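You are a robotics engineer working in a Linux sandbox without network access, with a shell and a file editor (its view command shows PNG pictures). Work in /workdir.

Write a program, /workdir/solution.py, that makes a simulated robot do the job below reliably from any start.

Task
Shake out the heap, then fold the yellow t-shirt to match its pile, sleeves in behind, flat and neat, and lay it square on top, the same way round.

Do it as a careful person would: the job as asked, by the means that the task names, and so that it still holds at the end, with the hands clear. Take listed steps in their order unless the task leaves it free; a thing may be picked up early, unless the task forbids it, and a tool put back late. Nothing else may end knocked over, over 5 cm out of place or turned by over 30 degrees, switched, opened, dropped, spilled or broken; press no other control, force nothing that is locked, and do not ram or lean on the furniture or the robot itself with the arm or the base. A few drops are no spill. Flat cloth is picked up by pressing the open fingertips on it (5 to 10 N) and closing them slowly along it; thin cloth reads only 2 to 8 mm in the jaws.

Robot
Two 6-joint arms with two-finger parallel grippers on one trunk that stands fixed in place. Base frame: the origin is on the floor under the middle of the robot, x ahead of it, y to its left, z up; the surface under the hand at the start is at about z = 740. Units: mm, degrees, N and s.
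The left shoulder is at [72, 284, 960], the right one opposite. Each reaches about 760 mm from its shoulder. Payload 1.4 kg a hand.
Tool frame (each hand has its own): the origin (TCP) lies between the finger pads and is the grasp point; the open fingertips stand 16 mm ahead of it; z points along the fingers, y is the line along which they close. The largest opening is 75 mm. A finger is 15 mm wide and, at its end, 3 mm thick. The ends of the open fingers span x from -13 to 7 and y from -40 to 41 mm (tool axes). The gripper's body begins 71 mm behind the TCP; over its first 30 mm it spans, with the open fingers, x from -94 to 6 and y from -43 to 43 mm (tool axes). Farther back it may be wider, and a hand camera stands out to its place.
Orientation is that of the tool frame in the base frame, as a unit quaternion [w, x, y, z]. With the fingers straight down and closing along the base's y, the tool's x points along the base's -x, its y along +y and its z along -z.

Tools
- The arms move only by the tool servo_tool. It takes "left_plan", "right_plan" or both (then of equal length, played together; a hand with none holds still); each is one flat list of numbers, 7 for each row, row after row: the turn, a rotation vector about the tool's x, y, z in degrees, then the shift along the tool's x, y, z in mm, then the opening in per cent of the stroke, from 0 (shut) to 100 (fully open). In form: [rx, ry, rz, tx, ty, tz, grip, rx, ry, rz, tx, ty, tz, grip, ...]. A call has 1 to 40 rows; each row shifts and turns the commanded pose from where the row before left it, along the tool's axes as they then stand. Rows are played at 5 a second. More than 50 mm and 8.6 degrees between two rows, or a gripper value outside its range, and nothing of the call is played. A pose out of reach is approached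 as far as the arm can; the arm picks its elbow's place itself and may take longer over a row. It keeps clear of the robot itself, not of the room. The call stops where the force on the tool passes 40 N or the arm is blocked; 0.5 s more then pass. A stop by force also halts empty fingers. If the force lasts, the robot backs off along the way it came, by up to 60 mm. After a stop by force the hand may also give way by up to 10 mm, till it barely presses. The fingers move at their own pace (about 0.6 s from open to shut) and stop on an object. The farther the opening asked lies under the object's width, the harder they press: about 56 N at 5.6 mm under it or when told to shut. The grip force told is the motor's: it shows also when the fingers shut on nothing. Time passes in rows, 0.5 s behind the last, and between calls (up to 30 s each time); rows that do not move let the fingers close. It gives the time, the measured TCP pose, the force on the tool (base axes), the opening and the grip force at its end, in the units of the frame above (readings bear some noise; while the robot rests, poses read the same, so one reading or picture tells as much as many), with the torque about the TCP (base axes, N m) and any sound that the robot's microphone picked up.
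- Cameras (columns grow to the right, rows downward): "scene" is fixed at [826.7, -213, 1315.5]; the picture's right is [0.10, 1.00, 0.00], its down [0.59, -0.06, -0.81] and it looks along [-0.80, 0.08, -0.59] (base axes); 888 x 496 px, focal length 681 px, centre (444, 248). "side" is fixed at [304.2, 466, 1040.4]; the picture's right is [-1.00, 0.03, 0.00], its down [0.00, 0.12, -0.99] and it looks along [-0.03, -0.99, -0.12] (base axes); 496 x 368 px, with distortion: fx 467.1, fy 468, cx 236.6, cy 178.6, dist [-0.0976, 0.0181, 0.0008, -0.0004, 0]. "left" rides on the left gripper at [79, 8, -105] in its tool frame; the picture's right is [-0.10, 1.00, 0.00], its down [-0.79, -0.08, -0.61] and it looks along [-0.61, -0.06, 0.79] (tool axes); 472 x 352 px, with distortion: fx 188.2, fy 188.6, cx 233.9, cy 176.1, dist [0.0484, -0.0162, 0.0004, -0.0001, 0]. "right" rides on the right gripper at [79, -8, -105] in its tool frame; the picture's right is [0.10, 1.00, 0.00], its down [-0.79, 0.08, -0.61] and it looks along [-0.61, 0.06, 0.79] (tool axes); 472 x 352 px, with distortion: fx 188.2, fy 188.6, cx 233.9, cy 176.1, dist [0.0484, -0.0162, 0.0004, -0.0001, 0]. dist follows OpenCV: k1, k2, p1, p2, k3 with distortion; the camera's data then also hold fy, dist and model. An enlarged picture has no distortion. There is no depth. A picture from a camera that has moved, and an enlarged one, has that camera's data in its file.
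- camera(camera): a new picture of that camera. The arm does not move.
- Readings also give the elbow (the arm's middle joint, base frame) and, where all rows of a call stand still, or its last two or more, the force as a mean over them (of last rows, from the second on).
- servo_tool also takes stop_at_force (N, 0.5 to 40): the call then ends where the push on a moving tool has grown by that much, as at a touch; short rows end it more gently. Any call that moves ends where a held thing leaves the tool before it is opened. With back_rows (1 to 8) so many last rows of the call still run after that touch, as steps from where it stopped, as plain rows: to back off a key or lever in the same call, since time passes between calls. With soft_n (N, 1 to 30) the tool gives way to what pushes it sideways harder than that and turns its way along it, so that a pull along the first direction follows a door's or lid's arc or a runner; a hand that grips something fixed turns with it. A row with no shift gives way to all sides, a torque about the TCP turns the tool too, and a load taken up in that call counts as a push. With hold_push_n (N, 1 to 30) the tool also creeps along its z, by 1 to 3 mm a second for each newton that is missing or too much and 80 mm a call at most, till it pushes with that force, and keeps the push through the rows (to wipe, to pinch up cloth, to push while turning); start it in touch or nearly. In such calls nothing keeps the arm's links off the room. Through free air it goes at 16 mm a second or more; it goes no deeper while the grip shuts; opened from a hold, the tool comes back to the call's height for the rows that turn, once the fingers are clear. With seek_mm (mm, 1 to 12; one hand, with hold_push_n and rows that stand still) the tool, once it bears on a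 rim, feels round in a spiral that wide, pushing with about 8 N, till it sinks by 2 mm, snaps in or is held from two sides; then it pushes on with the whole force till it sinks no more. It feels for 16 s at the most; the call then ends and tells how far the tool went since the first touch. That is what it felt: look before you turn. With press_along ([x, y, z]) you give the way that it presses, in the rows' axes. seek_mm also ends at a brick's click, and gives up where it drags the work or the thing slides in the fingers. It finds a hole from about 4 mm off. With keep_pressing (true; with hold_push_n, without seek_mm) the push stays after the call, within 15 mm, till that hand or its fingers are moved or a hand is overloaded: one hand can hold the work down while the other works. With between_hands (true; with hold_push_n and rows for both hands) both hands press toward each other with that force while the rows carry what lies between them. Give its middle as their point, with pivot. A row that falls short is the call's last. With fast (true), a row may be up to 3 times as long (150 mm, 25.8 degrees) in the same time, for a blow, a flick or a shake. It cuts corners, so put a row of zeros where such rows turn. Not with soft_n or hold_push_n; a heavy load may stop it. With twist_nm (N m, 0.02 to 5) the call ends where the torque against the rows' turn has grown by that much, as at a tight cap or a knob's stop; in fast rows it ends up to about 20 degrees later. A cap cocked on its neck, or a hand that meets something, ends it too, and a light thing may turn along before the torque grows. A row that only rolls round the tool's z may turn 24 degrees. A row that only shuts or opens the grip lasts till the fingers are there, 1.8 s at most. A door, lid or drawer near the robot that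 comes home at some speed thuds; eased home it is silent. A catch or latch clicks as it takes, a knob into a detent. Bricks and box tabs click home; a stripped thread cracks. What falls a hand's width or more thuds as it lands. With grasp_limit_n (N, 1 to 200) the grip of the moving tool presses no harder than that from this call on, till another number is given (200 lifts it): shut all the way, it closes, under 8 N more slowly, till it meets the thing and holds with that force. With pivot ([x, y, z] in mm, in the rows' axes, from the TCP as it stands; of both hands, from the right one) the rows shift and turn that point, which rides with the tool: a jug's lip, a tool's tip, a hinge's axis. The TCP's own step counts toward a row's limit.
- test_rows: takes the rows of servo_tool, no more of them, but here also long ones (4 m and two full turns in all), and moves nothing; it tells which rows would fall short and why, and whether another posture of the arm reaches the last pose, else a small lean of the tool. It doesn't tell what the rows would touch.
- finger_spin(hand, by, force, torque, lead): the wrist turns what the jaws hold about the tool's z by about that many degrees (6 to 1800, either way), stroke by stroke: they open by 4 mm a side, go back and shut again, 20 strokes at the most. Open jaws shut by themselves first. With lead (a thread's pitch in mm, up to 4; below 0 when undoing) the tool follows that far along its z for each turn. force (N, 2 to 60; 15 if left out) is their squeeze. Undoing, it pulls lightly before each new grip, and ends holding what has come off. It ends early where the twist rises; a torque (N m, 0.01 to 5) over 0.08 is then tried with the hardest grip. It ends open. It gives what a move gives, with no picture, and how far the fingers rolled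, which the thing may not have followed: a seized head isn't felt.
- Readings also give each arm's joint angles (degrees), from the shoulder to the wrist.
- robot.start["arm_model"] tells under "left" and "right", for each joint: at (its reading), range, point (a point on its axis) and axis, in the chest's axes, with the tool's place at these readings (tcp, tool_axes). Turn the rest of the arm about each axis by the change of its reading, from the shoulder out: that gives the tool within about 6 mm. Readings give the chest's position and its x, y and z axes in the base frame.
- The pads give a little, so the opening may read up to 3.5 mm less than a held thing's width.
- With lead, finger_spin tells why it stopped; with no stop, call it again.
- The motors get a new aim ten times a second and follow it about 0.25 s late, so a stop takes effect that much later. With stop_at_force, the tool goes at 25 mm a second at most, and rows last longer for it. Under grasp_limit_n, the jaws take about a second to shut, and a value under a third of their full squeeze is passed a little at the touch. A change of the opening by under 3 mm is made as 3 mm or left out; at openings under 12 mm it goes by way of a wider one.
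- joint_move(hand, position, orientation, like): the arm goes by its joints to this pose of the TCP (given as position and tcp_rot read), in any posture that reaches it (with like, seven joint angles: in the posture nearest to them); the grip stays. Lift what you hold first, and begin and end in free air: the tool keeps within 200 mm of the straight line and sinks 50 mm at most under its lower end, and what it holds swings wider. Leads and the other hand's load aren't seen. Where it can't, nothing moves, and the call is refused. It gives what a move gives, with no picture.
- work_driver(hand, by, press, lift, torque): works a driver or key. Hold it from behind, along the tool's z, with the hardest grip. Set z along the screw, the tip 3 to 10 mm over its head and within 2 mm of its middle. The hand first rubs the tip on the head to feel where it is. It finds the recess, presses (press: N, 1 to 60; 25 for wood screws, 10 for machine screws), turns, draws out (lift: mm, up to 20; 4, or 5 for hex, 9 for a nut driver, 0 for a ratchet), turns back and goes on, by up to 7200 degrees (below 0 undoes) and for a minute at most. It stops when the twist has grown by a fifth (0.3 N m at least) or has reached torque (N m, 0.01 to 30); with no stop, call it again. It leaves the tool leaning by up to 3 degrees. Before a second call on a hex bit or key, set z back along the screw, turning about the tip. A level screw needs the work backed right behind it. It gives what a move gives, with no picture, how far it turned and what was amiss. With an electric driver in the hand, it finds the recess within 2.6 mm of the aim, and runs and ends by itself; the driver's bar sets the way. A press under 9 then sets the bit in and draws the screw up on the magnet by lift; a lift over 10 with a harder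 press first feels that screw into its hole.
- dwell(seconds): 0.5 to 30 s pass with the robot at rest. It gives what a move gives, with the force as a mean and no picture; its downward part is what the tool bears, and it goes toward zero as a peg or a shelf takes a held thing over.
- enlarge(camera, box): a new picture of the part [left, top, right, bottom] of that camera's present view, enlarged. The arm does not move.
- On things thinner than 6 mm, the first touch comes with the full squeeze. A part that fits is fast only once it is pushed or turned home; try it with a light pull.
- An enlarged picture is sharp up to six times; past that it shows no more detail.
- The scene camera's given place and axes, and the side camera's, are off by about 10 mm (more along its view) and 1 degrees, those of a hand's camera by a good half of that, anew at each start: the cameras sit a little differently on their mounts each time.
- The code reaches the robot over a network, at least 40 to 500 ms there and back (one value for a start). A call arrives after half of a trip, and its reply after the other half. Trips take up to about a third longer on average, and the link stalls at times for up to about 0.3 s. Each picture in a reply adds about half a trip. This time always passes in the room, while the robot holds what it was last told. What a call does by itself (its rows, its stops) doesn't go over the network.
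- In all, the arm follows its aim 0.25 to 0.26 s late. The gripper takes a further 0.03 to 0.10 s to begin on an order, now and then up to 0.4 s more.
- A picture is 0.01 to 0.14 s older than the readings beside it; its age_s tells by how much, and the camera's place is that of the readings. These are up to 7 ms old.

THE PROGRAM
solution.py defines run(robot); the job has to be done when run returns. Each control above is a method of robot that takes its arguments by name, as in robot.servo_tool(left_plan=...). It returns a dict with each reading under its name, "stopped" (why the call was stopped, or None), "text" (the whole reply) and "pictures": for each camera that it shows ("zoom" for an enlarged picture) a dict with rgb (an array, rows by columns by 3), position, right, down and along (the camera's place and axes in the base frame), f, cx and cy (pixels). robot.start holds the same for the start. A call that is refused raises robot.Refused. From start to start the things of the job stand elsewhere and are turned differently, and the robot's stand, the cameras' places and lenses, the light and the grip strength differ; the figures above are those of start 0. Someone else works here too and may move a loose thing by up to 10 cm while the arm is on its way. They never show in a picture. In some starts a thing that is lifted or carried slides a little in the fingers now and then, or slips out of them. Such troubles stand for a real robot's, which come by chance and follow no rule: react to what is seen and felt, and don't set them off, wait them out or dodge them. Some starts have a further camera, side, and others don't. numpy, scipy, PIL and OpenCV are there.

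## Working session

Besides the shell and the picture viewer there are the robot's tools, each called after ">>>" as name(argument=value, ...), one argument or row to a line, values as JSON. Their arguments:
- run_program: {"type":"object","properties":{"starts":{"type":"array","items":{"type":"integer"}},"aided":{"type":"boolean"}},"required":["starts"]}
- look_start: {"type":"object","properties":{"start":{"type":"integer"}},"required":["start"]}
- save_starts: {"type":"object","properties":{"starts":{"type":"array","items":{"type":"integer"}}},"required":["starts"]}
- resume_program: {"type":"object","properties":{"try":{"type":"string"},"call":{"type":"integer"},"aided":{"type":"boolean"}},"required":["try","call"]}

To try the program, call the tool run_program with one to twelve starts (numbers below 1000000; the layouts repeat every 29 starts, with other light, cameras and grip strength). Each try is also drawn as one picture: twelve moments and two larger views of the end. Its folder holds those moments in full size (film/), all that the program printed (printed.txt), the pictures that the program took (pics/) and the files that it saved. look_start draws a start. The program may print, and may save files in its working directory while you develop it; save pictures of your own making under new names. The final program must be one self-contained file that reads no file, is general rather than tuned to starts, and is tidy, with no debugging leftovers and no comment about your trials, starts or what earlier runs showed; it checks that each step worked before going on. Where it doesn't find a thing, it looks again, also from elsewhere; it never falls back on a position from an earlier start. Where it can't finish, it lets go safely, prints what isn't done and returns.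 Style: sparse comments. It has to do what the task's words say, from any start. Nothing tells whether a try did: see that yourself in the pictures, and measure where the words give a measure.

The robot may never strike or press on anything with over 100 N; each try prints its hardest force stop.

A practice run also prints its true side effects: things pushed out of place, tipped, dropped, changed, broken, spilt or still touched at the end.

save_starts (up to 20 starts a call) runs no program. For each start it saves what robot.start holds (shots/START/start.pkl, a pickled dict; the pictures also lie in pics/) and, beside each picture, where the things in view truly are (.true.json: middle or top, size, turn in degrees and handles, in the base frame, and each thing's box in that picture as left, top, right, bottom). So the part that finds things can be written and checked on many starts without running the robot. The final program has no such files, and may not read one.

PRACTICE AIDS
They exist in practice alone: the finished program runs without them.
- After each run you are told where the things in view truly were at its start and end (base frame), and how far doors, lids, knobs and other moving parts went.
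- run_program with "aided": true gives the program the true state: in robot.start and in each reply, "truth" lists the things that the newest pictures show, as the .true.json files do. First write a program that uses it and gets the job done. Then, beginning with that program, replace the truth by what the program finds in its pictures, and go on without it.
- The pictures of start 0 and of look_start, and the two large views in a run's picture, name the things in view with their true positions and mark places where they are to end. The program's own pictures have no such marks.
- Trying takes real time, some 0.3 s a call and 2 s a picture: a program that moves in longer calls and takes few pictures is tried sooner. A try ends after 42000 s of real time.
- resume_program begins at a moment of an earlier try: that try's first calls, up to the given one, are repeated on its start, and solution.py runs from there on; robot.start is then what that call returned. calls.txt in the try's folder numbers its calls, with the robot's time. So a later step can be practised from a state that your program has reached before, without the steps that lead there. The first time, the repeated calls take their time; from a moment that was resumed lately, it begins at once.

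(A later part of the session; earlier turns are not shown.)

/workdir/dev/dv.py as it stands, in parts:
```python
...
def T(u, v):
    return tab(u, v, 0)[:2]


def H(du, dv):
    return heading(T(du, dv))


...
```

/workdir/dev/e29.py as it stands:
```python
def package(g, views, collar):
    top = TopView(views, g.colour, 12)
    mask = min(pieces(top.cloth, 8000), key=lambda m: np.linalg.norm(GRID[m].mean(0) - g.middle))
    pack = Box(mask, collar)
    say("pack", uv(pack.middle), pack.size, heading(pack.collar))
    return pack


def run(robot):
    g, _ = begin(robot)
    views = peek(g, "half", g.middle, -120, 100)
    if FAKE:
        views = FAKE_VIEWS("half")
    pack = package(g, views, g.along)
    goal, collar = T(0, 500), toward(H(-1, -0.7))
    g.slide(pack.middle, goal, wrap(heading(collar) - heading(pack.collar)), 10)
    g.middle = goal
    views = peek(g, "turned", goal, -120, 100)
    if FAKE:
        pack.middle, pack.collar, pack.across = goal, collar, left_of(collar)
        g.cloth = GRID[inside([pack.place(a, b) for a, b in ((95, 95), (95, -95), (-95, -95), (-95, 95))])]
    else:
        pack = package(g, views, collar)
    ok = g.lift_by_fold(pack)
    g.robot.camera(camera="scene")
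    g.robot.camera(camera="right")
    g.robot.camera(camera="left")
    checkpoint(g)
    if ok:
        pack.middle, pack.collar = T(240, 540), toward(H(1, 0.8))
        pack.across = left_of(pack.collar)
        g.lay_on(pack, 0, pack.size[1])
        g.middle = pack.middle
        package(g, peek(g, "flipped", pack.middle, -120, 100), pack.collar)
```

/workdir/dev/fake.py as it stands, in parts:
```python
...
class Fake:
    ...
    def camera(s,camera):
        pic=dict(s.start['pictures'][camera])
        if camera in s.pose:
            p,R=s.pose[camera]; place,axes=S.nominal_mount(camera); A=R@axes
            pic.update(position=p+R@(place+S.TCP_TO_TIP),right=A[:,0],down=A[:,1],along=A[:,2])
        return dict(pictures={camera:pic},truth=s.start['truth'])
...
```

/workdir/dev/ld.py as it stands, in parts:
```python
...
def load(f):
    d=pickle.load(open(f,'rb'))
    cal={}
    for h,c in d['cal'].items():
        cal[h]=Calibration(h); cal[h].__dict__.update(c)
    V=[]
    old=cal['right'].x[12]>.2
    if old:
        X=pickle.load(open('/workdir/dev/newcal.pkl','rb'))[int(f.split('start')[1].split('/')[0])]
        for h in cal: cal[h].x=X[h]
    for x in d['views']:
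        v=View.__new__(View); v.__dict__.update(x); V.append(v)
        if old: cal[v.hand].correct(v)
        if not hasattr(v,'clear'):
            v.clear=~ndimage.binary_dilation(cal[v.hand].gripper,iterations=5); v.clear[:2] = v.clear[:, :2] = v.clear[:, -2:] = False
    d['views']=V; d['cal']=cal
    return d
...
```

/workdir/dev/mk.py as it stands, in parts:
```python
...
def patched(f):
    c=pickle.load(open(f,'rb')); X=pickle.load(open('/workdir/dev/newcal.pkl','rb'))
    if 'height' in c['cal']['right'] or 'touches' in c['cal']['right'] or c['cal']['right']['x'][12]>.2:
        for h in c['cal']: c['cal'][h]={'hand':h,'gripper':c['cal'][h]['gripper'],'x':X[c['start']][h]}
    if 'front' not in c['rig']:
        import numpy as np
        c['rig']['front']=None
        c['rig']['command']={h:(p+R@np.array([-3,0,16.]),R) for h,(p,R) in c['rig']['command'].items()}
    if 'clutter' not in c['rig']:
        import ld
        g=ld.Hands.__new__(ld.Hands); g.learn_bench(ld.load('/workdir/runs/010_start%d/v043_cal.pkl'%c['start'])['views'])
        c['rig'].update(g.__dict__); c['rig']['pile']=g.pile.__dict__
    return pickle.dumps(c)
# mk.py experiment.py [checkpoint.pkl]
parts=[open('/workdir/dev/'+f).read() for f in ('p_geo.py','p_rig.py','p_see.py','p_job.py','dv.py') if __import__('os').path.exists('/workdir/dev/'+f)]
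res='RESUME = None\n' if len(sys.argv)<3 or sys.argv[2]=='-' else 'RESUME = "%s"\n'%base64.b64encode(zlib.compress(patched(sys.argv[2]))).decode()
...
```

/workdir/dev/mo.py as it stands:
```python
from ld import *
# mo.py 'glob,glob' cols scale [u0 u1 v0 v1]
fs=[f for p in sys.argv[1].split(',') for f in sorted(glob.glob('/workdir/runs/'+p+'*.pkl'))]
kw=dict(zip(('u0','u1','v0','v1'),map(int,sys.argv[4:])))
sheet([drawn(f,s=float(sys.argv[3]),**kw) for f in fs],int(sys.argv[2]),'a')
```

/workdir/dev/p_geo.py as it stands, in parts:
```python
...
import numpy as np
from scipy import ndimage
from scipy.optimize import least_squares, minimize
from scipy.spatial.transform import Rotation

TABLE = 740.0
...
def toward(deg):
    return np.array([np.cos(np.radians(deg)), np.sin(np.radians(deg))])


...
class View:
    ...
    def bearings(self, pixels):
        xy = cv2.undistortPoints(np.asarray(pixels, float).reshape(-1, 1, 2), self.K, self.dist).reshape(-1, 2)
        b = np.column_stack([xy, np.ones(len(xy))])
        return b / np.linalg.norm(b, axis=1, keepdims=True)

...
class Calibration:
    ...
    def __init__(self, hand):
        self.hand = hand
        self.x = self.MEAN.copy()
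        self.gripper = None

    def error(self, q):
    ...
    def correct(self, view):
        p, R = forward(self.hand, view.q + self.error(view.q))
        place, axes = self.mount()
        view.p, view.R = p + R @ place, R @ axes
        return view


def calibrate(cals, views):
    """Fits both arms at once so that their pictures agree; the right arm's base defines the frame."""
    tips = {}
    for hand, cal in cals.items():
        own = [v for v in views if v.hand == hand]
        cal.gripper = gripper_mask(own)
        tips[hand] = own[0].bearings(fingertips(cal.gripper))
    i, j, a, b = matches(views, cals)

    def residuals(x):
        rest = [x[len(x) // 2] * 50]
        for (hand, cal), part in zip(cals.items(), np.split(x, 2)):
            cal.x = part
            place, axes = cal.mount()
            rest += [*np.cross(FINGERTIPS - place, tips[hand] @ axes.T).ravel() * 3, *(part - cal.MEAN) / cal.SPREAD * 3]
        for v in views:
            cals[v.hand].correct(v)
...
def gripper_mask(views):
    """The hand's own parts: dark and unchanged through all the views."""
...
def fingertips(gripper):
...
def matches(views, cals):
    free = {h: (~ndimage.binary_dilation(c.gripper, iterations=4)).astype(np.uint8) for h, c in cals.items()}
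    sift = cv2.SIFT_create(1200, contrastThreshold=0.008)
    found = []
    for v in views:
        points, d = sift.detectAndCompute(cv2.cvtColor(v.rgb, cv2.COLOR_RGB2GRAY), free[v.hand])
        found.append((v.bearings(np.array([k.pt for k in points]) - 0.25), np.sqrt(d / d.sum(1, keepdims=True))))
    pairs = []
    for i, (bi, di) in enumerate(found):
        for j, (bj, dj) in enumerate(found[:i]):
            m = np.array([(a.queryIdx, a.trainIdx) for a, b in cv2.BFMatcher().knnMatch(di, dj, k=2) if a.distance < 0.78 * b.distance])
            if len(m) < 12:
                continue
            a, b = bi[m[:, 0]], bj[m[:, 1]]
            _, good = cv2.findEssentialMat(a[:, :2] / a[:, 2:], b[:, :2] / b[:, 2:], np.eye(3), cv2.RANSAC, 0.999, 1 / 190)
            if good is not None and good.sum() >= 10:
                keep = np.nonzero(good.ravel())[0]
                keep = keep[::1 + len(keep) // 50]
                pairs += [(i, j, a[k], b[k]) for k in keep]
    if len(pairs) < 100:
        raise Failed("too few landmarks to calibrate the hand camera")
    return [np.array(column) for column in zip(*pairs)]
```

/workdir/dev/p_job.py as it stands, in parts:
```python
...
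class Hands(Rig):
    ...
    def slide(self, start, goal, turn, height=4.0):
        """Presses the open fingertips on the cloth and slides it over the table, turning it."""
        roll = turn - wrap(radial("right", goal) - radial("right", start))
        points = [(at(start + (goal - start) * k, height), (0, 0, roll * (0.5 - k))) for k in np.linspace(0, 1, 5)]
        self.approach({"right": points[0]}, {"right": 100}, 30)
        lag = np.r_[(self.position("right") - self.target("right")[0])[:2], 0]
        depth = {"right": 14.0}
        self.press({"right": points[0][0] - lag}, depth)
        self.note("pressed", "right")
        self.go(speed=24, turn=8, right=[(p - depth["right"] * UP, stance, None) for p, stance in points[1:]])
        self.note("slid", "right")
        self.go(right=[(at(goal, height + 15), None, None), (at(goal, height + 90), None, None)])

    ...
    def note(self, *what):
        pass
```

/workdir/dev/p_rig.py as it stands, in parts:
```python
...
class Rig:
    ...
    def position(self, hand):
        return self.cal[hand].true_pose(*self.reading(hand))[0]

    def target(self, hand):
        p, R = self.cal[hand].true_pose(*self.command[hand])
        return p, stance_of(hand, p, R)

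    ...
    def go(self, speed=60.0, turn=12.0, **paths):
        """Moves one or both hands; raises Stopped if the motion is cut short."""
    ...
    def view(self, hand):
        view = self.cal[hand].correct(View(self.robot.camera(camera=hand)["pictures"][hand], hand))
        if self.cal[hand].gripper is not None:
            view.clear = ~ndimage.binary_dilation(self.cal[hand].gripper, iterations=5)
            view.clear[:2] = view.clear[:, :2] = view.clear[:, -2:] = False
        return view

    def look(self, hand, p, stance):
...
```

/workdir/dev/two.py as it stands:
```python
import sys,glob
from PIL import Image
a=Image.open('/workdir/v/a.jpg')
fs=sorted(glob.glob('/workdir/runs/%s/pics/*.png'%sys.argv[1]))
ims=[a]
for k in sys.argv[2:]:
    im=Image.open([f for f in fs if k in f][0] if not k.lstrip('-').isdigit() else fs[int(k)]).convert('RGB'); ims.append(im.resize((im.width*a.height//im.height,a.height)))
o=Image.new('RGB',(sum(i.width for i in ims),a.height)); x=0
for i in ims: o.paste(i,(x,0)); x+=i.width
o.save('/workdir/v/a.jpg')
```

View /workdir/v/a.jpg

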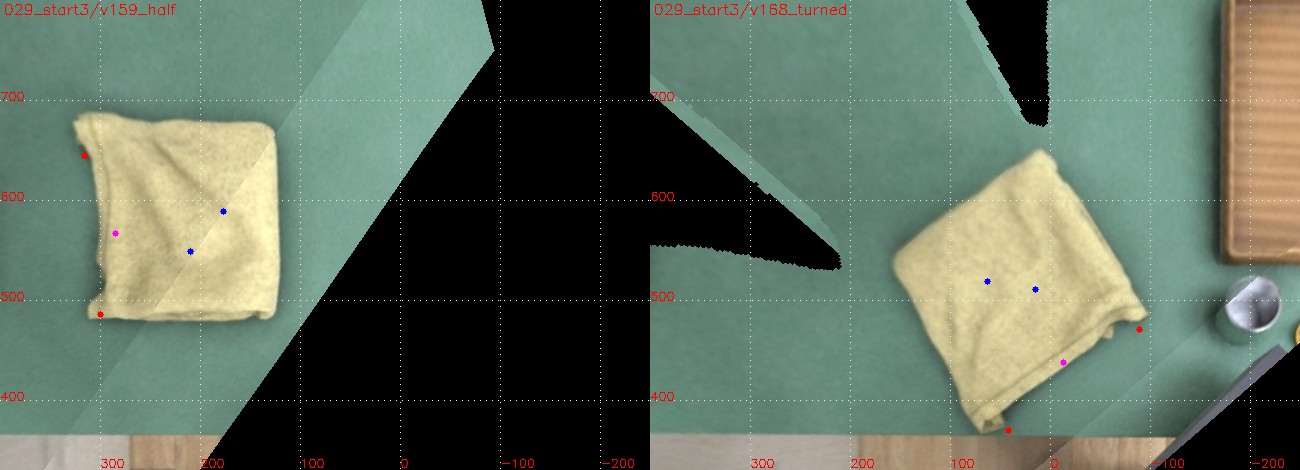

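```bash
cd /workdir/dev; python3 - <<'E'
s=open('e29.py').read()
s=s.replace('''pack = package(g, views, g.along)
    goal, collar = T(0, 500), toward(H(-1, -0.7))''','''pack = package(g, views, toward(169))
    goal, collar = T(0, 485), toward(H(-1, -0.25))''')
open('e29.py','w').write(s)
s=open('p_job.py').read()
s=s.replace('''        self.note("slid", "right")
''','''        lag = np.r_[(self.position("right") - self.target("right")[0])[:2], 0]
        self.go(right=[(self.target("right")[0] - lag, None, None)])
        self.note("slid", "right")
''').replace('depth = {"right": 14.0}','depth = {"right": 17.0}')
open('p_job.py','w').write(s)
E
sed -i 's#027_start3/v155_half.pkl#029_start3/v168_turned.pkl#' fakeviews.json
python3 mk.py e29.py ../runs/029_start3/c168.pkl && python3 fake.py 3 && cat /tmp/fake/log.txt
```

```text
start 3 time 242.29999999999993
== half #172 t=206 top 777.0 open 0.31
pack [ 36.1 510.8] [202.5 193.4] 168.69007110595703
pressed  #175 t=209.9 r uv [ 36.2 510.9 740.8] err [ 3.6 -3.4 15.8] F [ 0.   0.  12.4] open 75.0 st [ 0.1 -0.  22.3]
slid     #177 t=212.9 r uv [  0.2 485.3 741.2] err [ 3.5 -3.1 16.3] F [ 0.  0. 13.] open 75.0 st [  0.1  -0.  -22.3]
== turned #183 t=217 top 777.0 open 0.31
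    aim left [0. 0.] 1.0 [ 8.1  3.5 -2.4]
    aim right [0. 0.] 1.0 [0.4 5.4 1.3]
pressed  #187 t=220.9 l uv [105.7 417.8 747.3] err [ 8.6  3.4 23.4] F [ 0.   0.  27.8] open 46.0 st [ 30.2  14.9 -25.2]
pressed  #187 t=220.9 r uv [ 62.  588.9 741.6] err [ 4.1 -3.5 13.1] F [0.  0.  9.7] open 46.0 st [ 0.  -0.  77.6]
pinched  #188 t=222.5 l uv [ 83.  428.7 753.3] err [ 8.3  3.3 -2.8] F [0. 0. 0.] open 3 st [ 30.2  14.9 -25.2]
pinched  #188 t=222.5 r uv [ 46.3 574.2 753.2] err [ 4.  -3.4  1.3] F [0. 0. 0.] open 3 st [ 0.1 -0.  77.5]
lifted   #189 t=225.5 l uv [ -42.   395.4 1006.6] err [ 5.7  2.2 -4.2] F [0. 0. 0.] open 3 st [ 49.8   6.6 -19.6]
lifted   #189 t=225.5 r uv [ -82.2  542.  1011.8] err [ 3.3 -2.6  1.1] F [0. 0. 0.] open 3 st [ 3.8 13.7 35.2]
over     #194 t=230.9 l uv [378.3 548.3 965.6] err [6.2 2.4 0.7] F [0. 0. 0.] open 3 st [ 64.2 -13.6  38.1]
over     #194 t=230.9 r uv [278.9 663.1 966.5] err [ 4.1 -4.7  1.7] F [0. 0. 0.] open 3 st [37.1 28.5 95.5]
laid     #195 t=234.3 l uv [229.5 428.3 750.8] err [ 8.3  3.3 -1.3] F [0.  0.  3.7] open 3 st [50.8 17.9 57.3]
laid     #195 t=234.3 r uv [127.5 543.  753.4] err [ 3.8 -3.9  1.4] F [0. 0. 0.] open 3 st [46.2 29.5 81.5]
== flipped #202 t=242 top 777.0 open 0.31
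pack [ 75.7 526.1] [322.4 363.5] 45.0
```

>>> resume_program(
  try="029_start3",
  call=168,
  aided=true,
)

```text
start 3: the program ran to its end; ended at 246 s after 33 calls; force stops 0; side effects: none; picture: runs/030_start3/film.png
truly, at the start (base frame, mm): yellow t-shirt middle [398.0, -245.0, 773.0], its own corners (two of the hem, then the upper outer ends) [[473.0, -299.0, 750.0], [434.0, -225.0, 741.0], [389.0, -142.0, 745.0], [367.0, -335.0, 741.0]], the middle of its top edge [311.0, -214.0, 745.0], 21% lying open; steel pot middle [198.0, -467.0, 768.0], turned 135.0 degrees; door middle [475.0, 546.0, 999.0], turned to 0.0 degrees (shut 0.0, open 100.0); brass sieve middle [136.0, -508.0, 764.0], turned 135.0 degrees; door lever middle [679.0, 342.0, 1021.0], turned to -0.0 degrees (shut 0.0, open 40.0); splash ring middle [98.0, -567.0, 747.0], turned 135.0 degrees; washer lid middle [19.0, -589.0, 750.0], turned 135.0 degrees; wooden caddy middle [251.0, -675.0, 756.0], turned -135.0 degrees
truly, at the end (base frame, mm): yellow t-shirt middle [532.0, -194.0, 754.0], its own corners (two of the hem, then the upper outer ends) [[575.0, -27.0, 747.0], [581.0, -269.0, 742.0], [595.0, -236.0, 747.0], [540.0, -170.0, 745.0]], the middle of its top edge [634.0, -175.0, 742.0], 37% lying open; folded yellow t-shirt middle [746.0, -26.0, 770.0], turned -132.0 degrees; door middle [475.0, 546.0, 999.0], turned to 0.0 degrees (shut 0.0, open 100.0); door lever middle [679.0, 342.0, 1021.0], turned to -0.0 degrees (shut 0.0, open 40.0); folded yellow t-shirt middle [744.0, -19.0, 750.0], turned -134.0 degrees
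truly, parts that move: door turns from 0 (shut) to 100 (open) degrees: 0 at the start, 0 to 0 on the way, 0 at the end; door lever turns from 0 (shut) to 40 (open) degrees: -0 at the start, -0 to -0 on the way, -0 at the end
```

```bash
cd /workdir/dev; cat ../runs/030_start3/log.txt; python3 mo.py '030_start3/v1[89],030_start3/v2' 2 1.0 -150 450 330 780; python3 two.py 030_start3 scene
```

```text
== half #172 t=207 top 777.0 open 0.31
pack [ 37. 509.] [207. 193.] 170.83765411376953
pressed  #174 t=210.2 r uv [ 38. 509. 746.] err [ 3.  4. 12.] F [-1.  0. 10.] open 74.7 st [ 0. -0. 21.]
slid     #176 t=213.2 r uv [ 11. 493. 746.] err [30. 21. 12.] F [ 3.  1. 11.] open 74.7 st [  0.  -0. -21.]
== turned #182 t=218 top 778.0 open 0.31
pack [  5. 488.] [209. 192.] -150.46121978759766
    aim left [12. -6.] 0.95 [ 0. -3.  2.]
    aim right [ -4. -12.] 0.94 [5. 1. 6.]
pressed  #186 t=222.7 l uv [103. 466. 753.] err [-10.  19.  29.] F [ 1. -4.  5.] open 46.2 st [ 36.  11. -16.]
pressed  #186 t=222.7 r uv [ 58. 613. 748.] err [11.  3. 20.] F [1. 0. 6.] open 46.2 st [ 0. -0. 78.]
pinched  #187 t=224.4 l uv [ 94. 463. 756.] err [ 4.  5. -1.] F [ 2. -1.  1.] open 4.4 st [ 37.  11. -16.]
pinched  #187 t=224.4 r uv [ 42. 597. 751.] err [10.  2. -1.] F [1. 1. 1.] open 1.5 st [ 0. -0. 78.]
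lifted   #188 t=227.6 l uv [-38. 423. 998.] err [  4.   1. -11.] F [ 0.  0. -0.] open 4.4 st [ 55.   5. -17.]
lifted   #188 t=227.6 r uv [ -79.  568. 1003.] err [ 3.  2. -6.] F [ 0. -1. -1.] open 1.5 st [ 6. 14. 35.]
over     #193 t=233.8 l uv [369. 547. 966.] err [-1. -1.  2.] F [-1. -1. -0.] open 4.1 st [ 64. -14.  38.]
over     #193 t=233.8 r uv [275. 666. 966.] err [-1.  1.  3.] F [-2. -1.  0.] open 1.5 st [37. 28. 95.]
laid     #194 t=237.2 l uv [218. 435. 763.] err [-1.  7. 11.] F [ 1.  0. -0.] open 4.1 st [51. 18. 57.]
laid     #194 t=237.2 r uv [131. 545. 754.] err [5. 1. 2.] F [-0.  1.  0.] open 1.5 st [46. 29. 84.]
== flipped #201 t=246 top 780.0 open 0.37
pack [254. 517.] [273. 193.] 6.981057643890384
```

View /workdir/v/a.jpg

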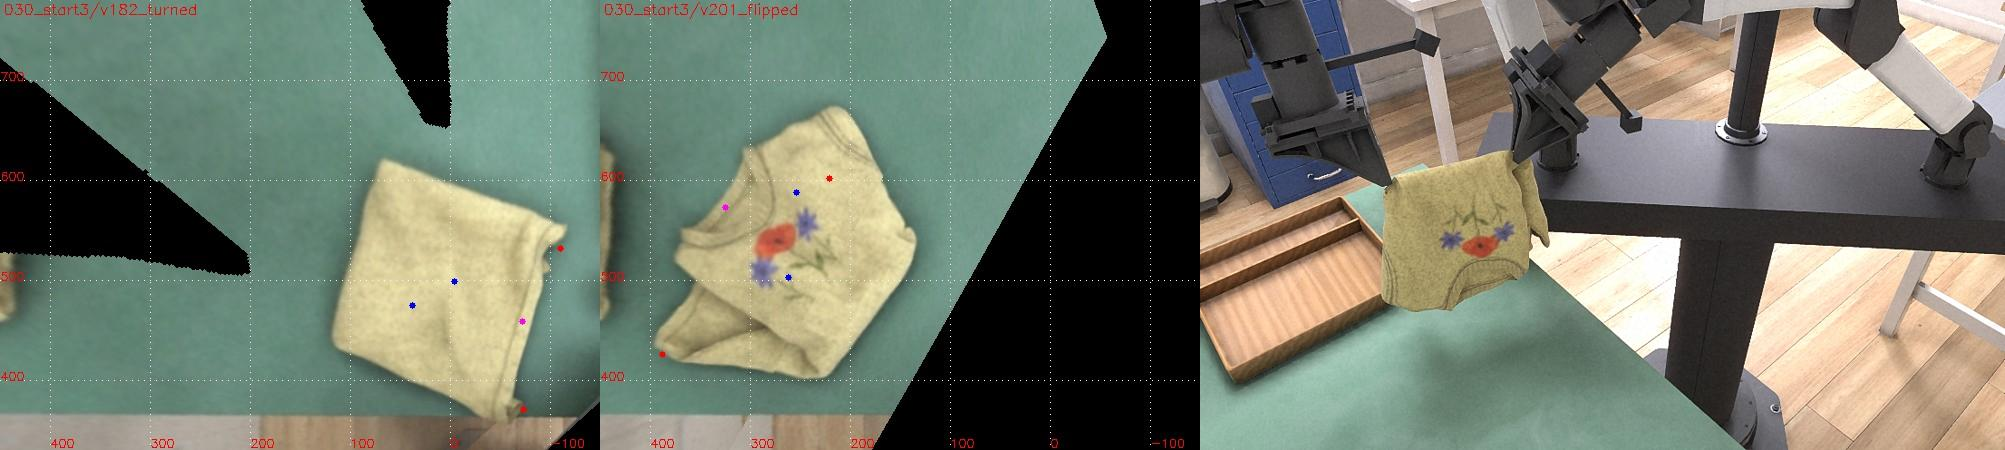

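```bash
cd /workdir/dev; ls ../runs/030_start3/film ../runs/030_start3/pics | grep -v json; cat ../runs/030_start3/calls.txt | tail -22
```

```text
../runs/030_start3/film:
00_187s.png
01_198s.png
02_198s.png
03_209s.png
04_209s.png
05_221s.png
06_221s.png
07_228s.png
08_228s.png
09_241s.png
10_241s.png
11_246s.png

../runs/030_start3/pics:
203_right.png
205_right.png
207_right.png
216_right.png
218_right.png
221_left.png
222_right.png
226_scene.png
227_right.png
228_left.png
237_right.png
239_right.png
180 217.0 s camera
181 218.1 s servo_tool
182 218.2 s camera
183 221.0 s servo_tool
184 221.2 s camera
185 221.4 s camera
186 222.7 s servo_tool
187 224.4 s servo_tool
188 227.6 s servo_tool
189 227.7 s camera
190 227.9 s camera
191 228.1 s camera
192 232.5 s servo_tool
193 233.8 s servo_tool
194 237.2 s servo_tool
195 238.9 s servo_tool
196 240.7 s servo_tool
197 241.8 s servo_tool
198 244.2 s servo_tool
199 244.4 s camera
200 245.7 s servo_tool
201 245.8 s camera
```

View /workdir/runs/030_start3/film.png

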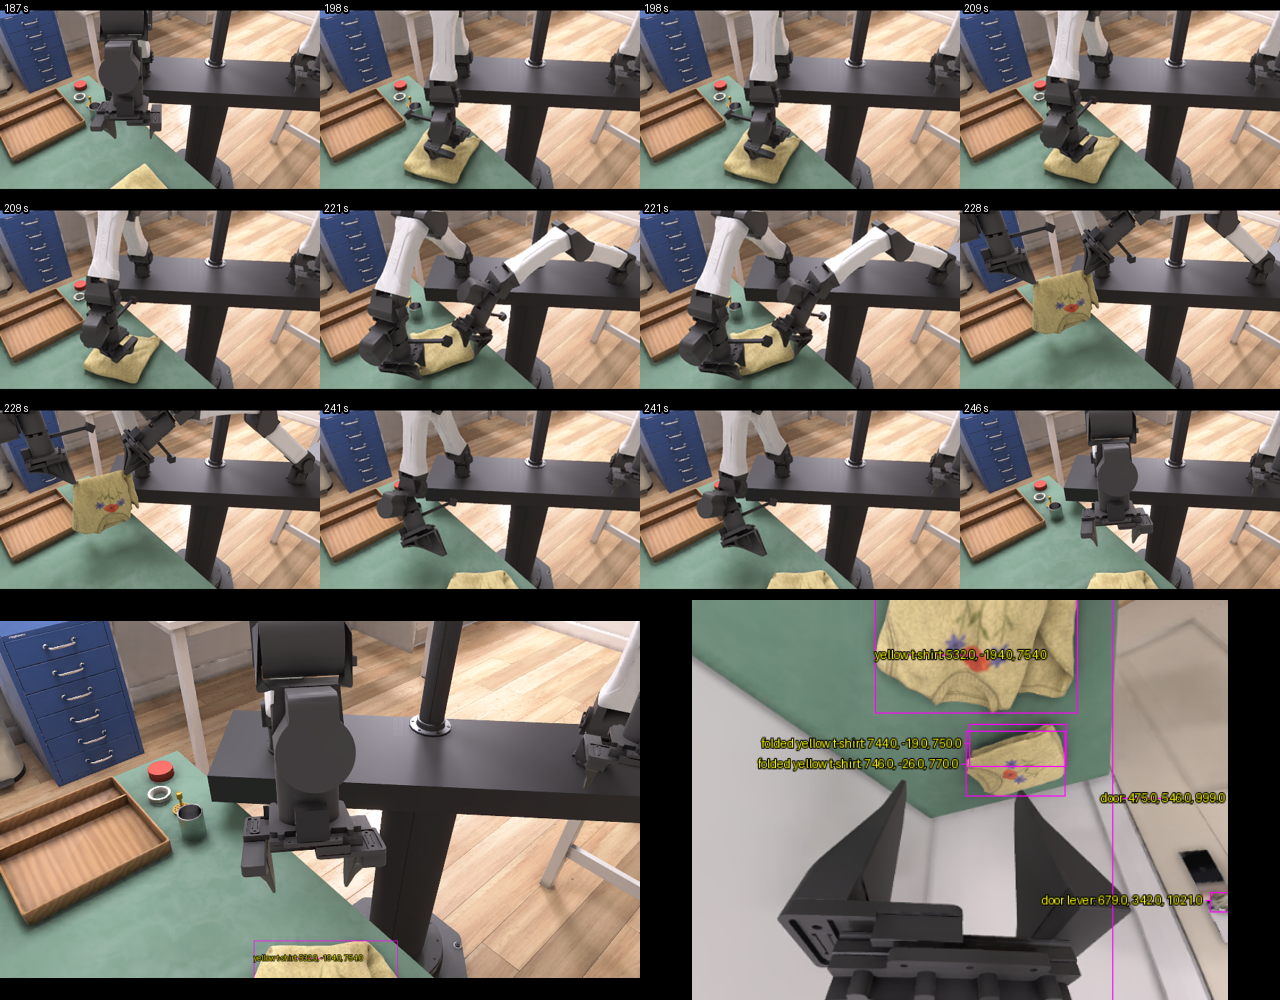

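```bash
cd /workdir/dev; python3 - <<'E'
from PIL import Image
d='/workdir/runs/030_start3/pics/'
a=Image.open(d+'226_scene.png').convert('RGB').crop((150,100,450,380)).resize((750,700),Image.LANCZOS)
b=Image.open(d+'227_right.png').convert('RGB'); c=Image.open(d+'228_left.png').convert('RGB')
e=Image.open(d+'237_right.png').convert('RGB'); f=Image.open(d+'239_right.png').convert('RGB')
o=Image.new('RGB',(750+944,704)); o.paste(a,(0,0)); o.paste(b,(750,0)); o.paste(c,(750,352)); o.paste(e,(1222,0)); o.paste(f,(1222,352)); o.save('/workdir/v/a.jpg',quality=90)
E
```

```text
(no output)
```

View /workdir/v/a.jpg

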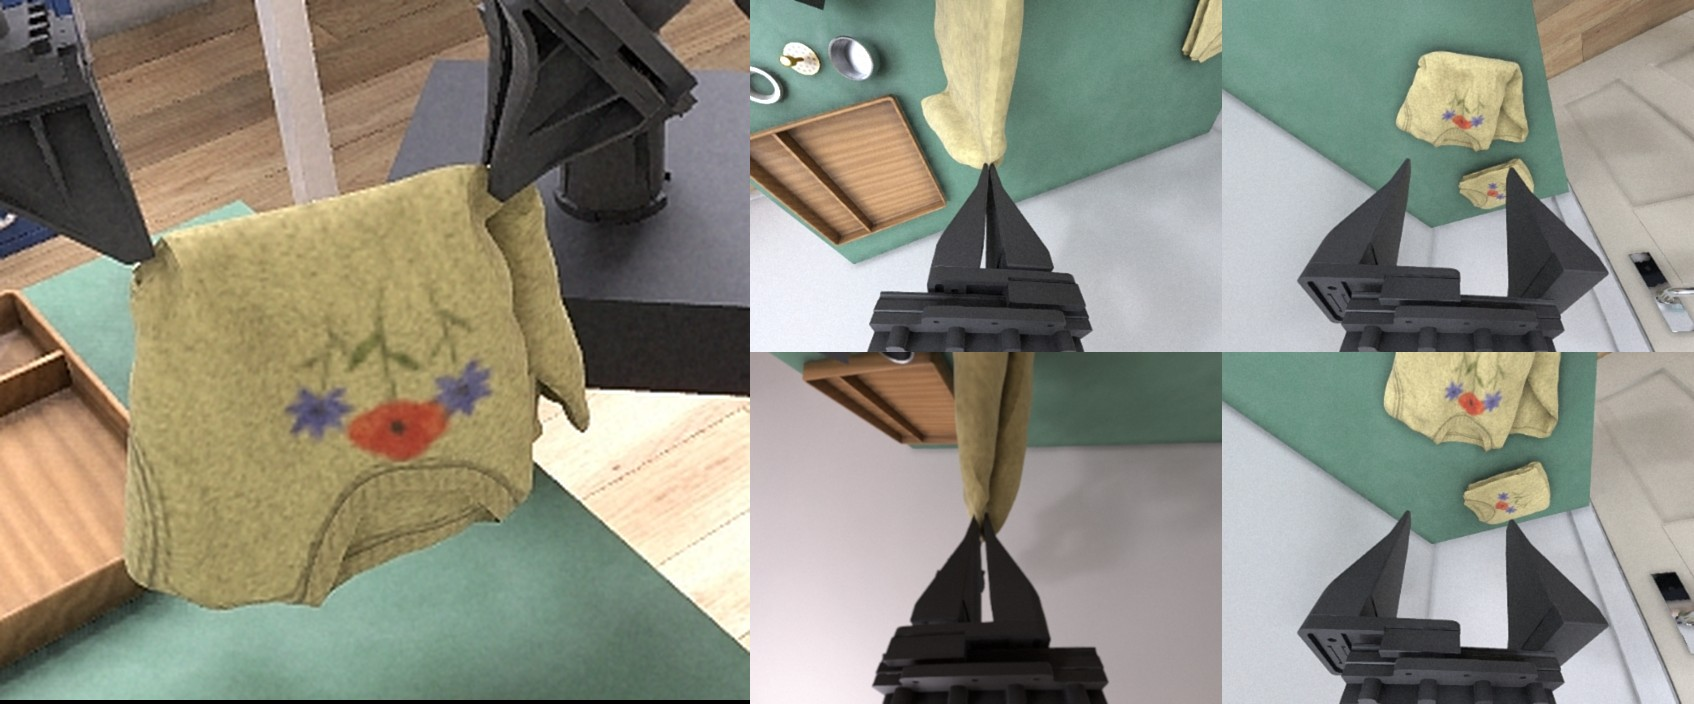

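```bash
cd /workdir/dev; ls ../runs/025_start3/*.pkl ../runs/026_start3/*.pkl; cat ../runs/025_start3/log.txt ../runs/026_start3/log.txt; python3 mo.py '025_start3/v,026_start3/v' 3 1.0 -200 400 300 800
```

```text
../runs/025_start3/c101.pkl
../runs/025_start3/c118.pkl
../runs/025_start3/c138.pkl
../runs/025_start3/v101_flat.pkl
../runs/025_start3/v118_flat1.pkl
../runs/025_start3/v138_strip.pkl
../runs/026_start3/c142.pkl
../runs/026_start3/v142_strip.pkl
== flat #101 t=119 top 760.0 open 0.98
    fold [ 623. -440.] [191. 137.]
    aim right [ 4. -0.] 0.97 [-3. -4.  5.]
pressed  #104 t=122.5 r uv [135. 760. 747.] err [ 1. 10. 23.] F [-2. -3.  3.] open 30.3 st [ 23.   7. -15.]
pinched  #105 t=124.8 r uv [136. 755. 761.] err [-1.  2.  6.] F [-2. -3.  0.] open 2.6 st [ 23.   7. -15.]
folded   #106 t=127.2 r uv [170. 558. 755.] err [1. 3. 2.] F [-0.  1. -0.] open 2.6 st [ 27. -37. -69.]
    fold [ 397. -524.] [132. 371.]
    aim right [-2. 22.] 0.78 [-4. -3.  2.]
pressed  #110 t=132.2 r uv [-77. 642. 743.] err [-7.  7. 14.] F [-0.  2.  9.] open 30.0 st [  0.  -0. -31.]
pinched  #111 t=133.9 r uv [-75. 632. 746.] err [-4. -3. -5.] F [ 1.  2. -1.] open 0.0 st [  0.  -0. -31.]
== flat1 #118 t=140 top 781.0 open 0.73
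    fold [ 419. -138.] [-173.  134.]
    aim right [2. 2.] 0.94 [4. 2. 2.]
pressed  #121 t=143.4 r uv [205. 394. 741.] err [ 8.  2. 12.] F [ 1. -1.  6.] open 30.3 st [  0.  -0. -42.]
pinched  #122 t=145.5 r uv [197. 395. 746.] err [ 0.  2. -6.] F [ 2.  1. -2.] open 3.0 st [  0.  -0. -42.]
folded   #123 t=147.8 r uv [169. 558. 757.] err [-2.  1.  4.] F [-2. -3.  1.] open 3.0 st [ -3.  37. -12.]
    fold [ 266. -315.] [-114.  360.]
    aim right [ 6. -0.] 0.93 [4. 3. 4.]
pressed  #128 t=153.9 r uv [-33. 423. 740.] err [ 2.  9. 16.] F [ 1. -4. 21.] open 29.6 st [ -1.  -4. -75.]
pinched  #129 t=155.8 r uv [-32. 417. 751.] err [ 3.  3. -1.] F [ 0.  1. -1.] open 3.0 st [ -1.  -4. -75.]
folded   #130 t=158.0 r uv [-39. 463. 754.] err [0. 1. 1.] F [-0. -1.  1.] open 2.6 st [-36.  29. -33.]
== strip #138 t=165 top 773.0 open 0.59
== strip #142 t=169 top 773.0 open 0.59
[ 95. 553.] [202. 381.] 36.869895935058594
    aim left [ 8. -4.] 0.96 [5. 1. 9.]
    aim right [10.  2.] 0.97 [ 6. -2.  3.]
pressed  #146 t=173.4 l uv [282. 526. 752.] err [ 4. 14. 30.] F [ 0. -3.  3.] open 28.5 st [48. -8.  7.]
pressed  #146 t=173.4 r uv [275. 655. 746.] err [10. 14. 22.] F [1. 2. 6.] open 28.1 st [24.  2. -4.]
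pinched  #147 t=175.1 l uv [271. 522. 757.] err [ 5. -1. -0.] F [ 0. -4.  1.] open 1.5 st [49. -8.  7.]
pinched  #147 t=175.1 r uv [265. 650. 757.] err [ 4. -4.  2.] F [-3. -2.  0.] open 2.6 st [24.  2. -4.]
   !! call 148 servo_tool stopped: stopped in row 15 (left hand): the held thing left the tool; the commanded pose is now the measured one
```

View /workdir/v/a.jpg

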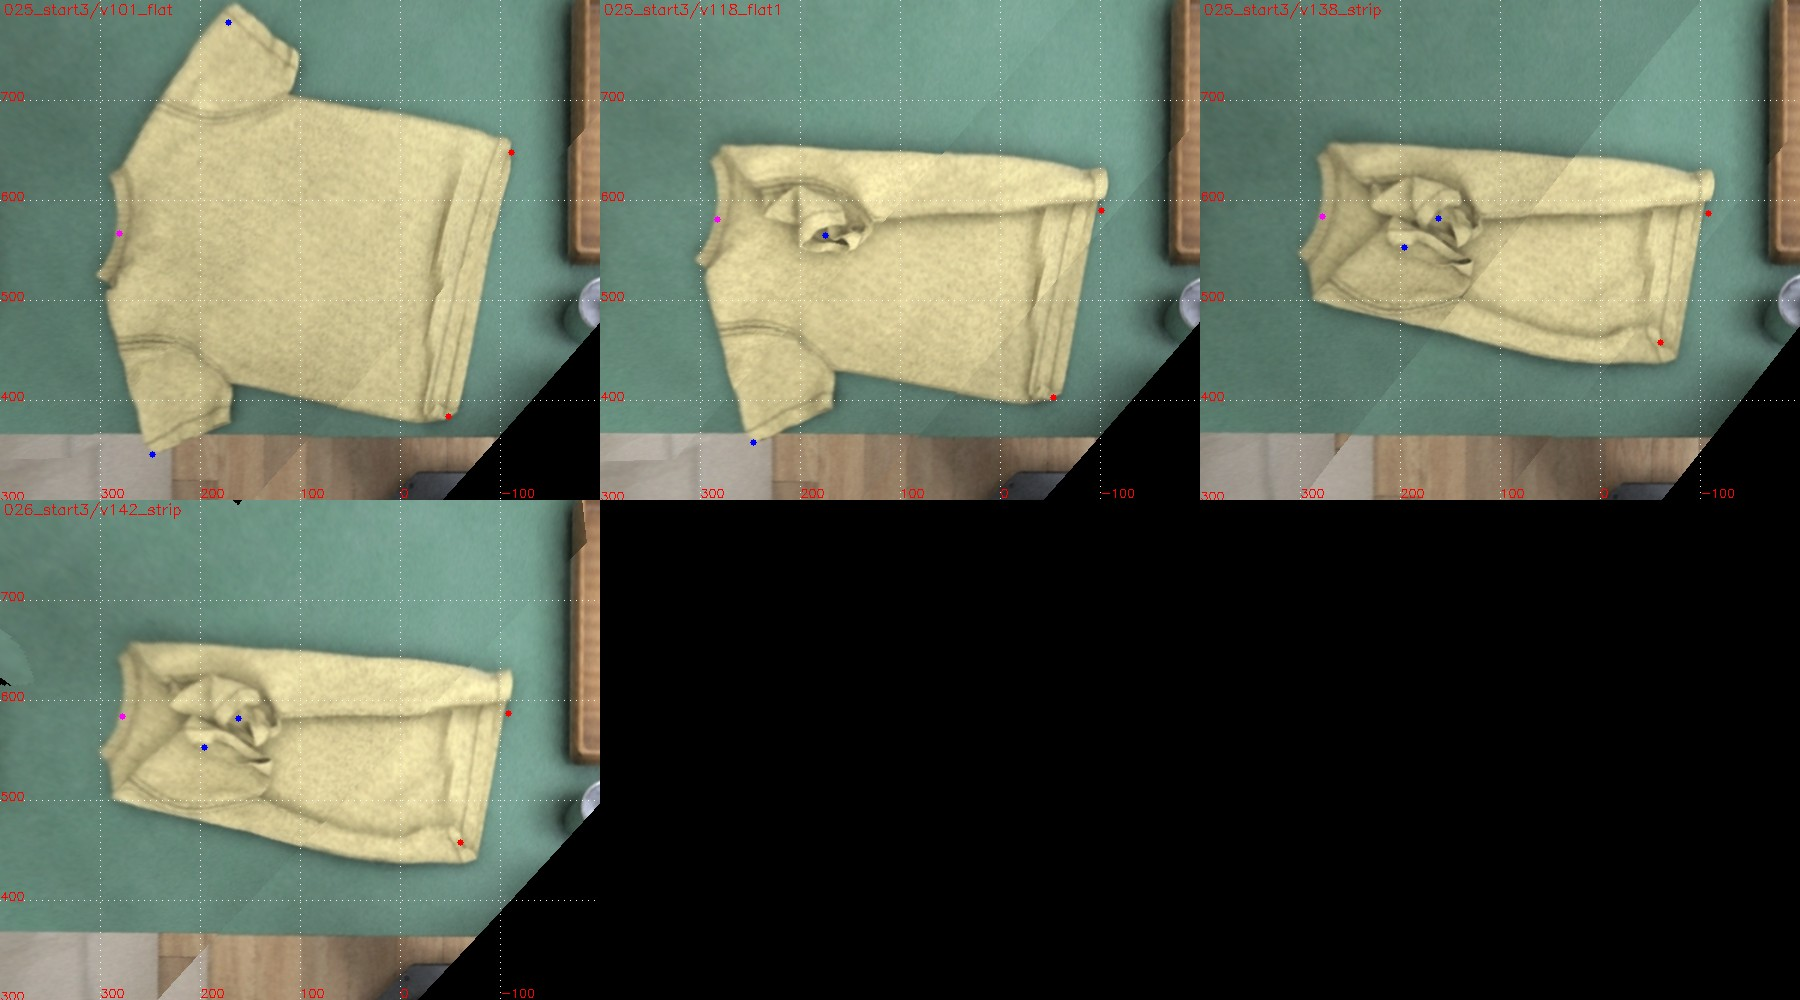

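```bash
cd /workdir/dev; cp p_job.py old/p_job_030.py; python3 - <<'E'
s=open('p_rig.py').read()
s=s.replace('''        view = self.cal[hand].correct(View(self.robot.camera(camera=hand)["pictures"][hand], hand))
        if self.cal[hand].gripper is not None:
            view.clear = ~ndimage.binary_dilation(self.cal[hand].gripper, iterations=5)
            view.clear[:2] = view.clear[:, :2] = view.clear[:, -2:] = False
        return view
''','''        return self.cal[hand].correct(View(self.robot.camera(camera=hand)["pictures"][hand], hand))
''')
open('p_rig.py','w').write(s)
s=open('p_geo.py').read()
s=s.replace('''        view.p, view.R = p + R @ place, R @ axes
        return view
''','''        view.p, view.R, view.clear = p + R @ place, R @ axes, self.clear
        return view
''').replace('''        self.gripper = None
''','''        self.clear = None
''').replace('''        cal.gripper = gripper_mask(own)
        tips[hand] = own[0].bearings(fingertips(cal.gripper))
''','''        gripper = gripper_mask(own)
        cal.clear = ndimage.binary_erosion(~gripper, iterations=4)
        tips[hand] = own[0].bearings(fingertips(gripper))
''').replace('''    free = {h: (~ndimage.binary_dilation(c.gripper, iterations=4)).astype(np.uint8) for h, c in cals.items()}
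''','').replace("free[v.hand])","cals[v.hand].clear.astype(np.uint8))")
open('p_geo.py','w').write(s)
s=open('mk.py').read()
s=s.replace("    return pickle.dumps(c)","""    from scipy import ndimage
    for h in c['cal']:
        if 'clear' not in c['cal'][h]: c['cal'][h]['clear']=ndimage.binary_erosion(~c['cal'][h].pop('gripper'),iterations=4)
    return pickle.dumps(c)""").replace("if 'height' in c['cal']['right'] or 'touches' in c['cal']['right'] or c['cal']['right']['x'][12]>.2:","if 'height' in c['cal']['right'] or 'touches' in c['cal']['right'] or ('gripper' in c['cal']['right'] and c['cal']['right']['x'][12]>.2):")
open('mk.py','w').write(s)
s=open('ld.py').read()
s=s.replace("cal[h].__dict__.update(c)\n","cal[h].__dict__.update(c)\n        if 'gripper' in c: cal[h].clear=ndimage.binary_erosion(~c['gripper'],iterations=4)\n").replace("old=cal['right'].x[12]>.2","old=cal['right'].x[12]>.2 and 'gripper' in d['cal']['right']")
s=s.replace("v.clear=~ndimage.binary_dilation(cal[v.hand].gripper,iterations=5); v.clear[:2] = v.clear[:, :2] = v.clear[:, -2:] = False","v.clear=cal[v.hand].clear")
open('ld.py','w').write(s)
E
grep -n "pinch\|PILE\|shut\|pull" ../runs/016_start0/log.txt | tail -12; ls ../runs; python3 - <<'E'
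import json,glob
import numpy as np
for s in range(29):
    th={}
    for f in glob.glob('/workdir/shots/%d/pics/*.true.json'%s):
        for t in json.load(open(f))['things']:
            if 'folded' in t['name']: th[tuple(t['centre'])]=t
    if th: print(s,[(round((c[0]+c[1])/2**.5),round((c[0]-c[1])/2**.5),c[2],round(45-(t['yaw']+90))%360) for c,t in th.items()])
E
```

```text
3:pinched   #167 t=224.0 r uv [238.4 587.  758.1] err [0.8 0.6 2.7] F [-0.2  0.2  0.5] open 1.8 st [  9.5 -11.6  50. ]
002_start1
004_start0
005_start0
006_start0
007_start0
007_start1
007_start2
007_start3
007_start4
007_start5
007_start6
007_start7
007_start8
007_start9
008_start10
008_start13
008_start19
008_start21
008_start27
008_start28
009_start0
009_start12
009_start3
009_start4
009_start7
009_start9
010_start0
010_start1
010_start19
010_start3
010_start4
010_start5
011_start0
012_start0
012_start3
013_start0
014_start0
015_start0
016_start0
017_start0
018_start0
019_start0
020_start0
021_start0
022_start0
023_start0
024_start3
025_start3
026_start3
027_start3
028_start3
029_start3
030_start3
```

```bash
cd /workdir/dev; tail -22 ../runs/016_start0/log.txt | cut -c1-170; grep -n "PILE" ../runs/01[3-9]*/log.txt | cut -c1-170 | tail; sed -n '/def run/,$p' e17.py | head -50; python3 - <<'E'
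import pickle
p=pickle.load(open('piles.pkl','rb')); print(type(p)); print(str(p)[:900])
E
```

```text
pressed   #166 t=221.9 r uv [240.4 588.4 753.6] err [ 2.4  1.7 19.6] F [-1.8 -2.2  4.7] open 26.7 st [  9.5 -11.6  50. ]
      touch error -3.0 steps 2
pinched   #167 t=224.0 r uv [238.4 587.  758.1] err [0.8 0.6 2.7] F [-0.2  0.2  0.5] open 1.8 st [  9.5 -11.6  50. ]
folded    #168 t=227.8 r uv [-90.4 585.5 783.8] err [2.7 3.4 6.3] F [-0.2 -0.2  1.9] open 1.2 st [ 9.7 33.8 17.3]
half #173 TRUTH [[-7, 585, 755], [-44, 618, 745], [62, 640, 756], [124, 501, 766]] neck [ 31. 563. 765.] {'top_z': 812.0, 'lies_open': 0.28}
checkpoint 173 t 232.7
   box [  2.8 561.2] [-98.1 -19.3] (np.float64(219.55790808529576), np.float64(188.86344730400546))
press 20  #175 t=235.8 r uv [  3.8 564.6 778.2] err [1.1 3.5 2.5] F [-1.1  0.4  1.6] open 74.7 st [-0.1 -0.  40.5]
press 13  #176 t=236.7 r uv [  3.4 564.5 772.2] err [0.7 3.4 3.5] F [ 0.9 -1.2  2. ] open 74.7 st [-0.1 -0.  40.5]
press 6   #177 t=237.6 r uv [  3.2 564.4 767. ] err [0.4 3.3 5.2] F [ 0.6 -0.1  1.5] open 74.7 st [-0.1 -0.  40.5]
press -1  #178 t=238.5 r uv [  3.5 564.2 763.2] err [0.8 3.  8.5] F [-0.2 -0.5  4.1] open 74.7 st [-0.1 -0.  40.5]
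press -8  #179 t=239.5 r uv [  3.  563.8 761.8] err [ 0.2  2.4 14.1] F [-0.4 -0.4  6.1] open 74.7 st [-0.1 -0.  40.5]
slid      #180 t=241.7 r uv [114.7 564.9 759.7] err [-5.5  5.  11.7] F [-1.3  0.4  2.7] open 74.7 st [ -0.1  -0.  -10. ]
twist #185 TRUTH [[123, 610, 752], [131, 660, 745], [206, 584, 754], [122, 457, 764]] neck [122. 569. 762.] {'top_z': 797.0, 'lies_open': 0.28}
checkpoint 185 t 245.9
   box [109.7 569.7] [-69.6  71.8] (np.float64(223.12590527113082), np.float64(185.31206368506))
../runs/017_start0/log.txt:4:   PILE [([471.0, 641.0, 770.0], -136.0, 0), ([476.0, 634.0, 750.0], -138.0, 0)]
../runs/017_start0/log.txt:15:   PILE [([472.0, 641.0, 770.0], -136.0, 0), ([477.0, 635.0, 750.0], -138.0, 0)]
../runs/018_start0/log.txt:4:   PILE [([471.0, 641.0, 770.0], -136.0, 0), ([476.0, 634.0, 750.0], -138.0, 0)]
../runs/018_start0/log.txt:15:   PILE [([474.0, 642.0, 770.0], -136.0, 0), ([479.0, 636.0, 750.0], -138.0, 0)]
../runs/019_start0/log.txt:4:   PILE [([471.0, 641.0, 770.0], -136.0, 0), ([476.0, 634.0, 750.0], -138.0, 0)]
../runs/019_start0/log.txt:13:   PILE [([468.0, 638.0, 770.0], -136.0, 0), ([472.0, 631.0, 750.0], -138.0, 0)]
def run(robot):
    g, _ = begin(robot)
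    d = T(0, 1)
    def now():
        g.view("right")
        show_pile(g)
        c = np.array(g.robot.piles["centre"][:2]) + T(-11, 2)
        return c, toward(radial("right", c))
    def pose(xy, h, lean, roll, opening, grip=None):
        R = rot(UP, heading(out)) @ rot(Y, 180 - lean) @ rot(UP, roll)
        p = at(xy, h) - R @ [-3, opening / 2 * np.sign(R[2, 1]), TIP]
        return p, stance_of("right", p, R), opening / .75 if grip is None else grip
    def trial(a, *how):
        g.go(right=[pose(a, 110, *how), pose(a, 48, *how)])
        for h in (22, -5):
            b = a - out * (35 - h) * 0.5
            g.go(speed=16, right=[pose(b, h, *how)])
            show(g, "press %d" % h)
        g.view("right")
        g.go(speed=12, right=[pose(b - out * 25, h, *how)])
        show(g, "slid")
        p = g.position("right")
        g.go(right=[(p + UP * 10, None, None), (p + UP * 60, None, None)])
    g.go(right=[(tab(300, 560, 920), (30, 0, 0), 100)])
    c, out = now()
    edge = min(94 / abs(out @ left_of(d)), 104 / abs(out @ d))
    trial(c - out * (edge - 17), 35, 90, 32)
    c, out = now()
    corner = c + T(-94 + 25, -104 + 25)
    sign = 1 if axes_of("right", c, (45, 0, 35))[2, 1] * (axes_of("right", c, (45, 0, 35))[:2, 1] @ left_of(out)) < 0 else -1
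    trial(corner, 42, 30 * sign, 60)
    c, out = now()
    a = c - out * (edge - 28)
    g.go(right=[pose(a, 110, 55, 90, 60), pose(a, 47, 55, 90, 60)])
    g.go(speed=16, right=[pose(a, 30, 55, 90, 60)])
    show(g, "scoop")
    p, st = g.target("right")
    g.go(right=[(p + UP * 2, None, 60), (p, None, 40), (p + UP * 2, None, 20), (p, None, 0)])
    show(g, "shut")
    g.view("right")
    g.go(speed=12, right=[(p - np.r_[out * 40, -10], None, 0)])
    show(g, "slid")
    g.go(right=[(None, None, 80), (p - np.r_[out * 60, -80], None, 80)])
    now()
<class 'dict'>
{0: {'name': 'folded yellow t-shirt', 'centre': [786.0, -120.0, 770.0], 'size': [180.0, 199.0, 20.0], 'yaw': -136.0, 'tilt': 0, 'foot_top_z': [760.0, 781.0]}, 1: {'name': 'folded yellow t-shirt', 'centre': [780.0, -96.0, 770.0], 'size': [180.0, 199.0, 20.0], 'yaw': -141.0, 'tilt': 0, 'foot_top_z': [760.0, 781.0]}, 2: {'name': 'folded yellow t-shirt', 'centre': [705.0, -173.0, 770.0], 'size': [180.0, 199.0, 20.0], 'yaw': -140.0, 'tilt': 0, 'foot_top_z': [760.0, 781.0]}, 3: {'name': 'folded yellow t-shirt', 'centre': [746.0, -26.0, 770.0], 'size': [180.0, 199.0, 20.0], 'yaw': -132.0, 'tilt': 0, 'foot_top_z': [760.0, 781.0]}, 4: {'name': 'folded yellow t-shirt', 'centre': [756.0, -78.0, 770.0], 'size': [180.0, 199.0, 20.0], 'yaw': -102.0, 'tilt': 0, 'foot_top_z': [760.0, 781.0]}, 5: {'name': 'folded yellow t-shirt', 'centre': [749.0, -105.0, 770.0], 'size': [180.0, 199.0, 20.0], 'yaw': -134
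```

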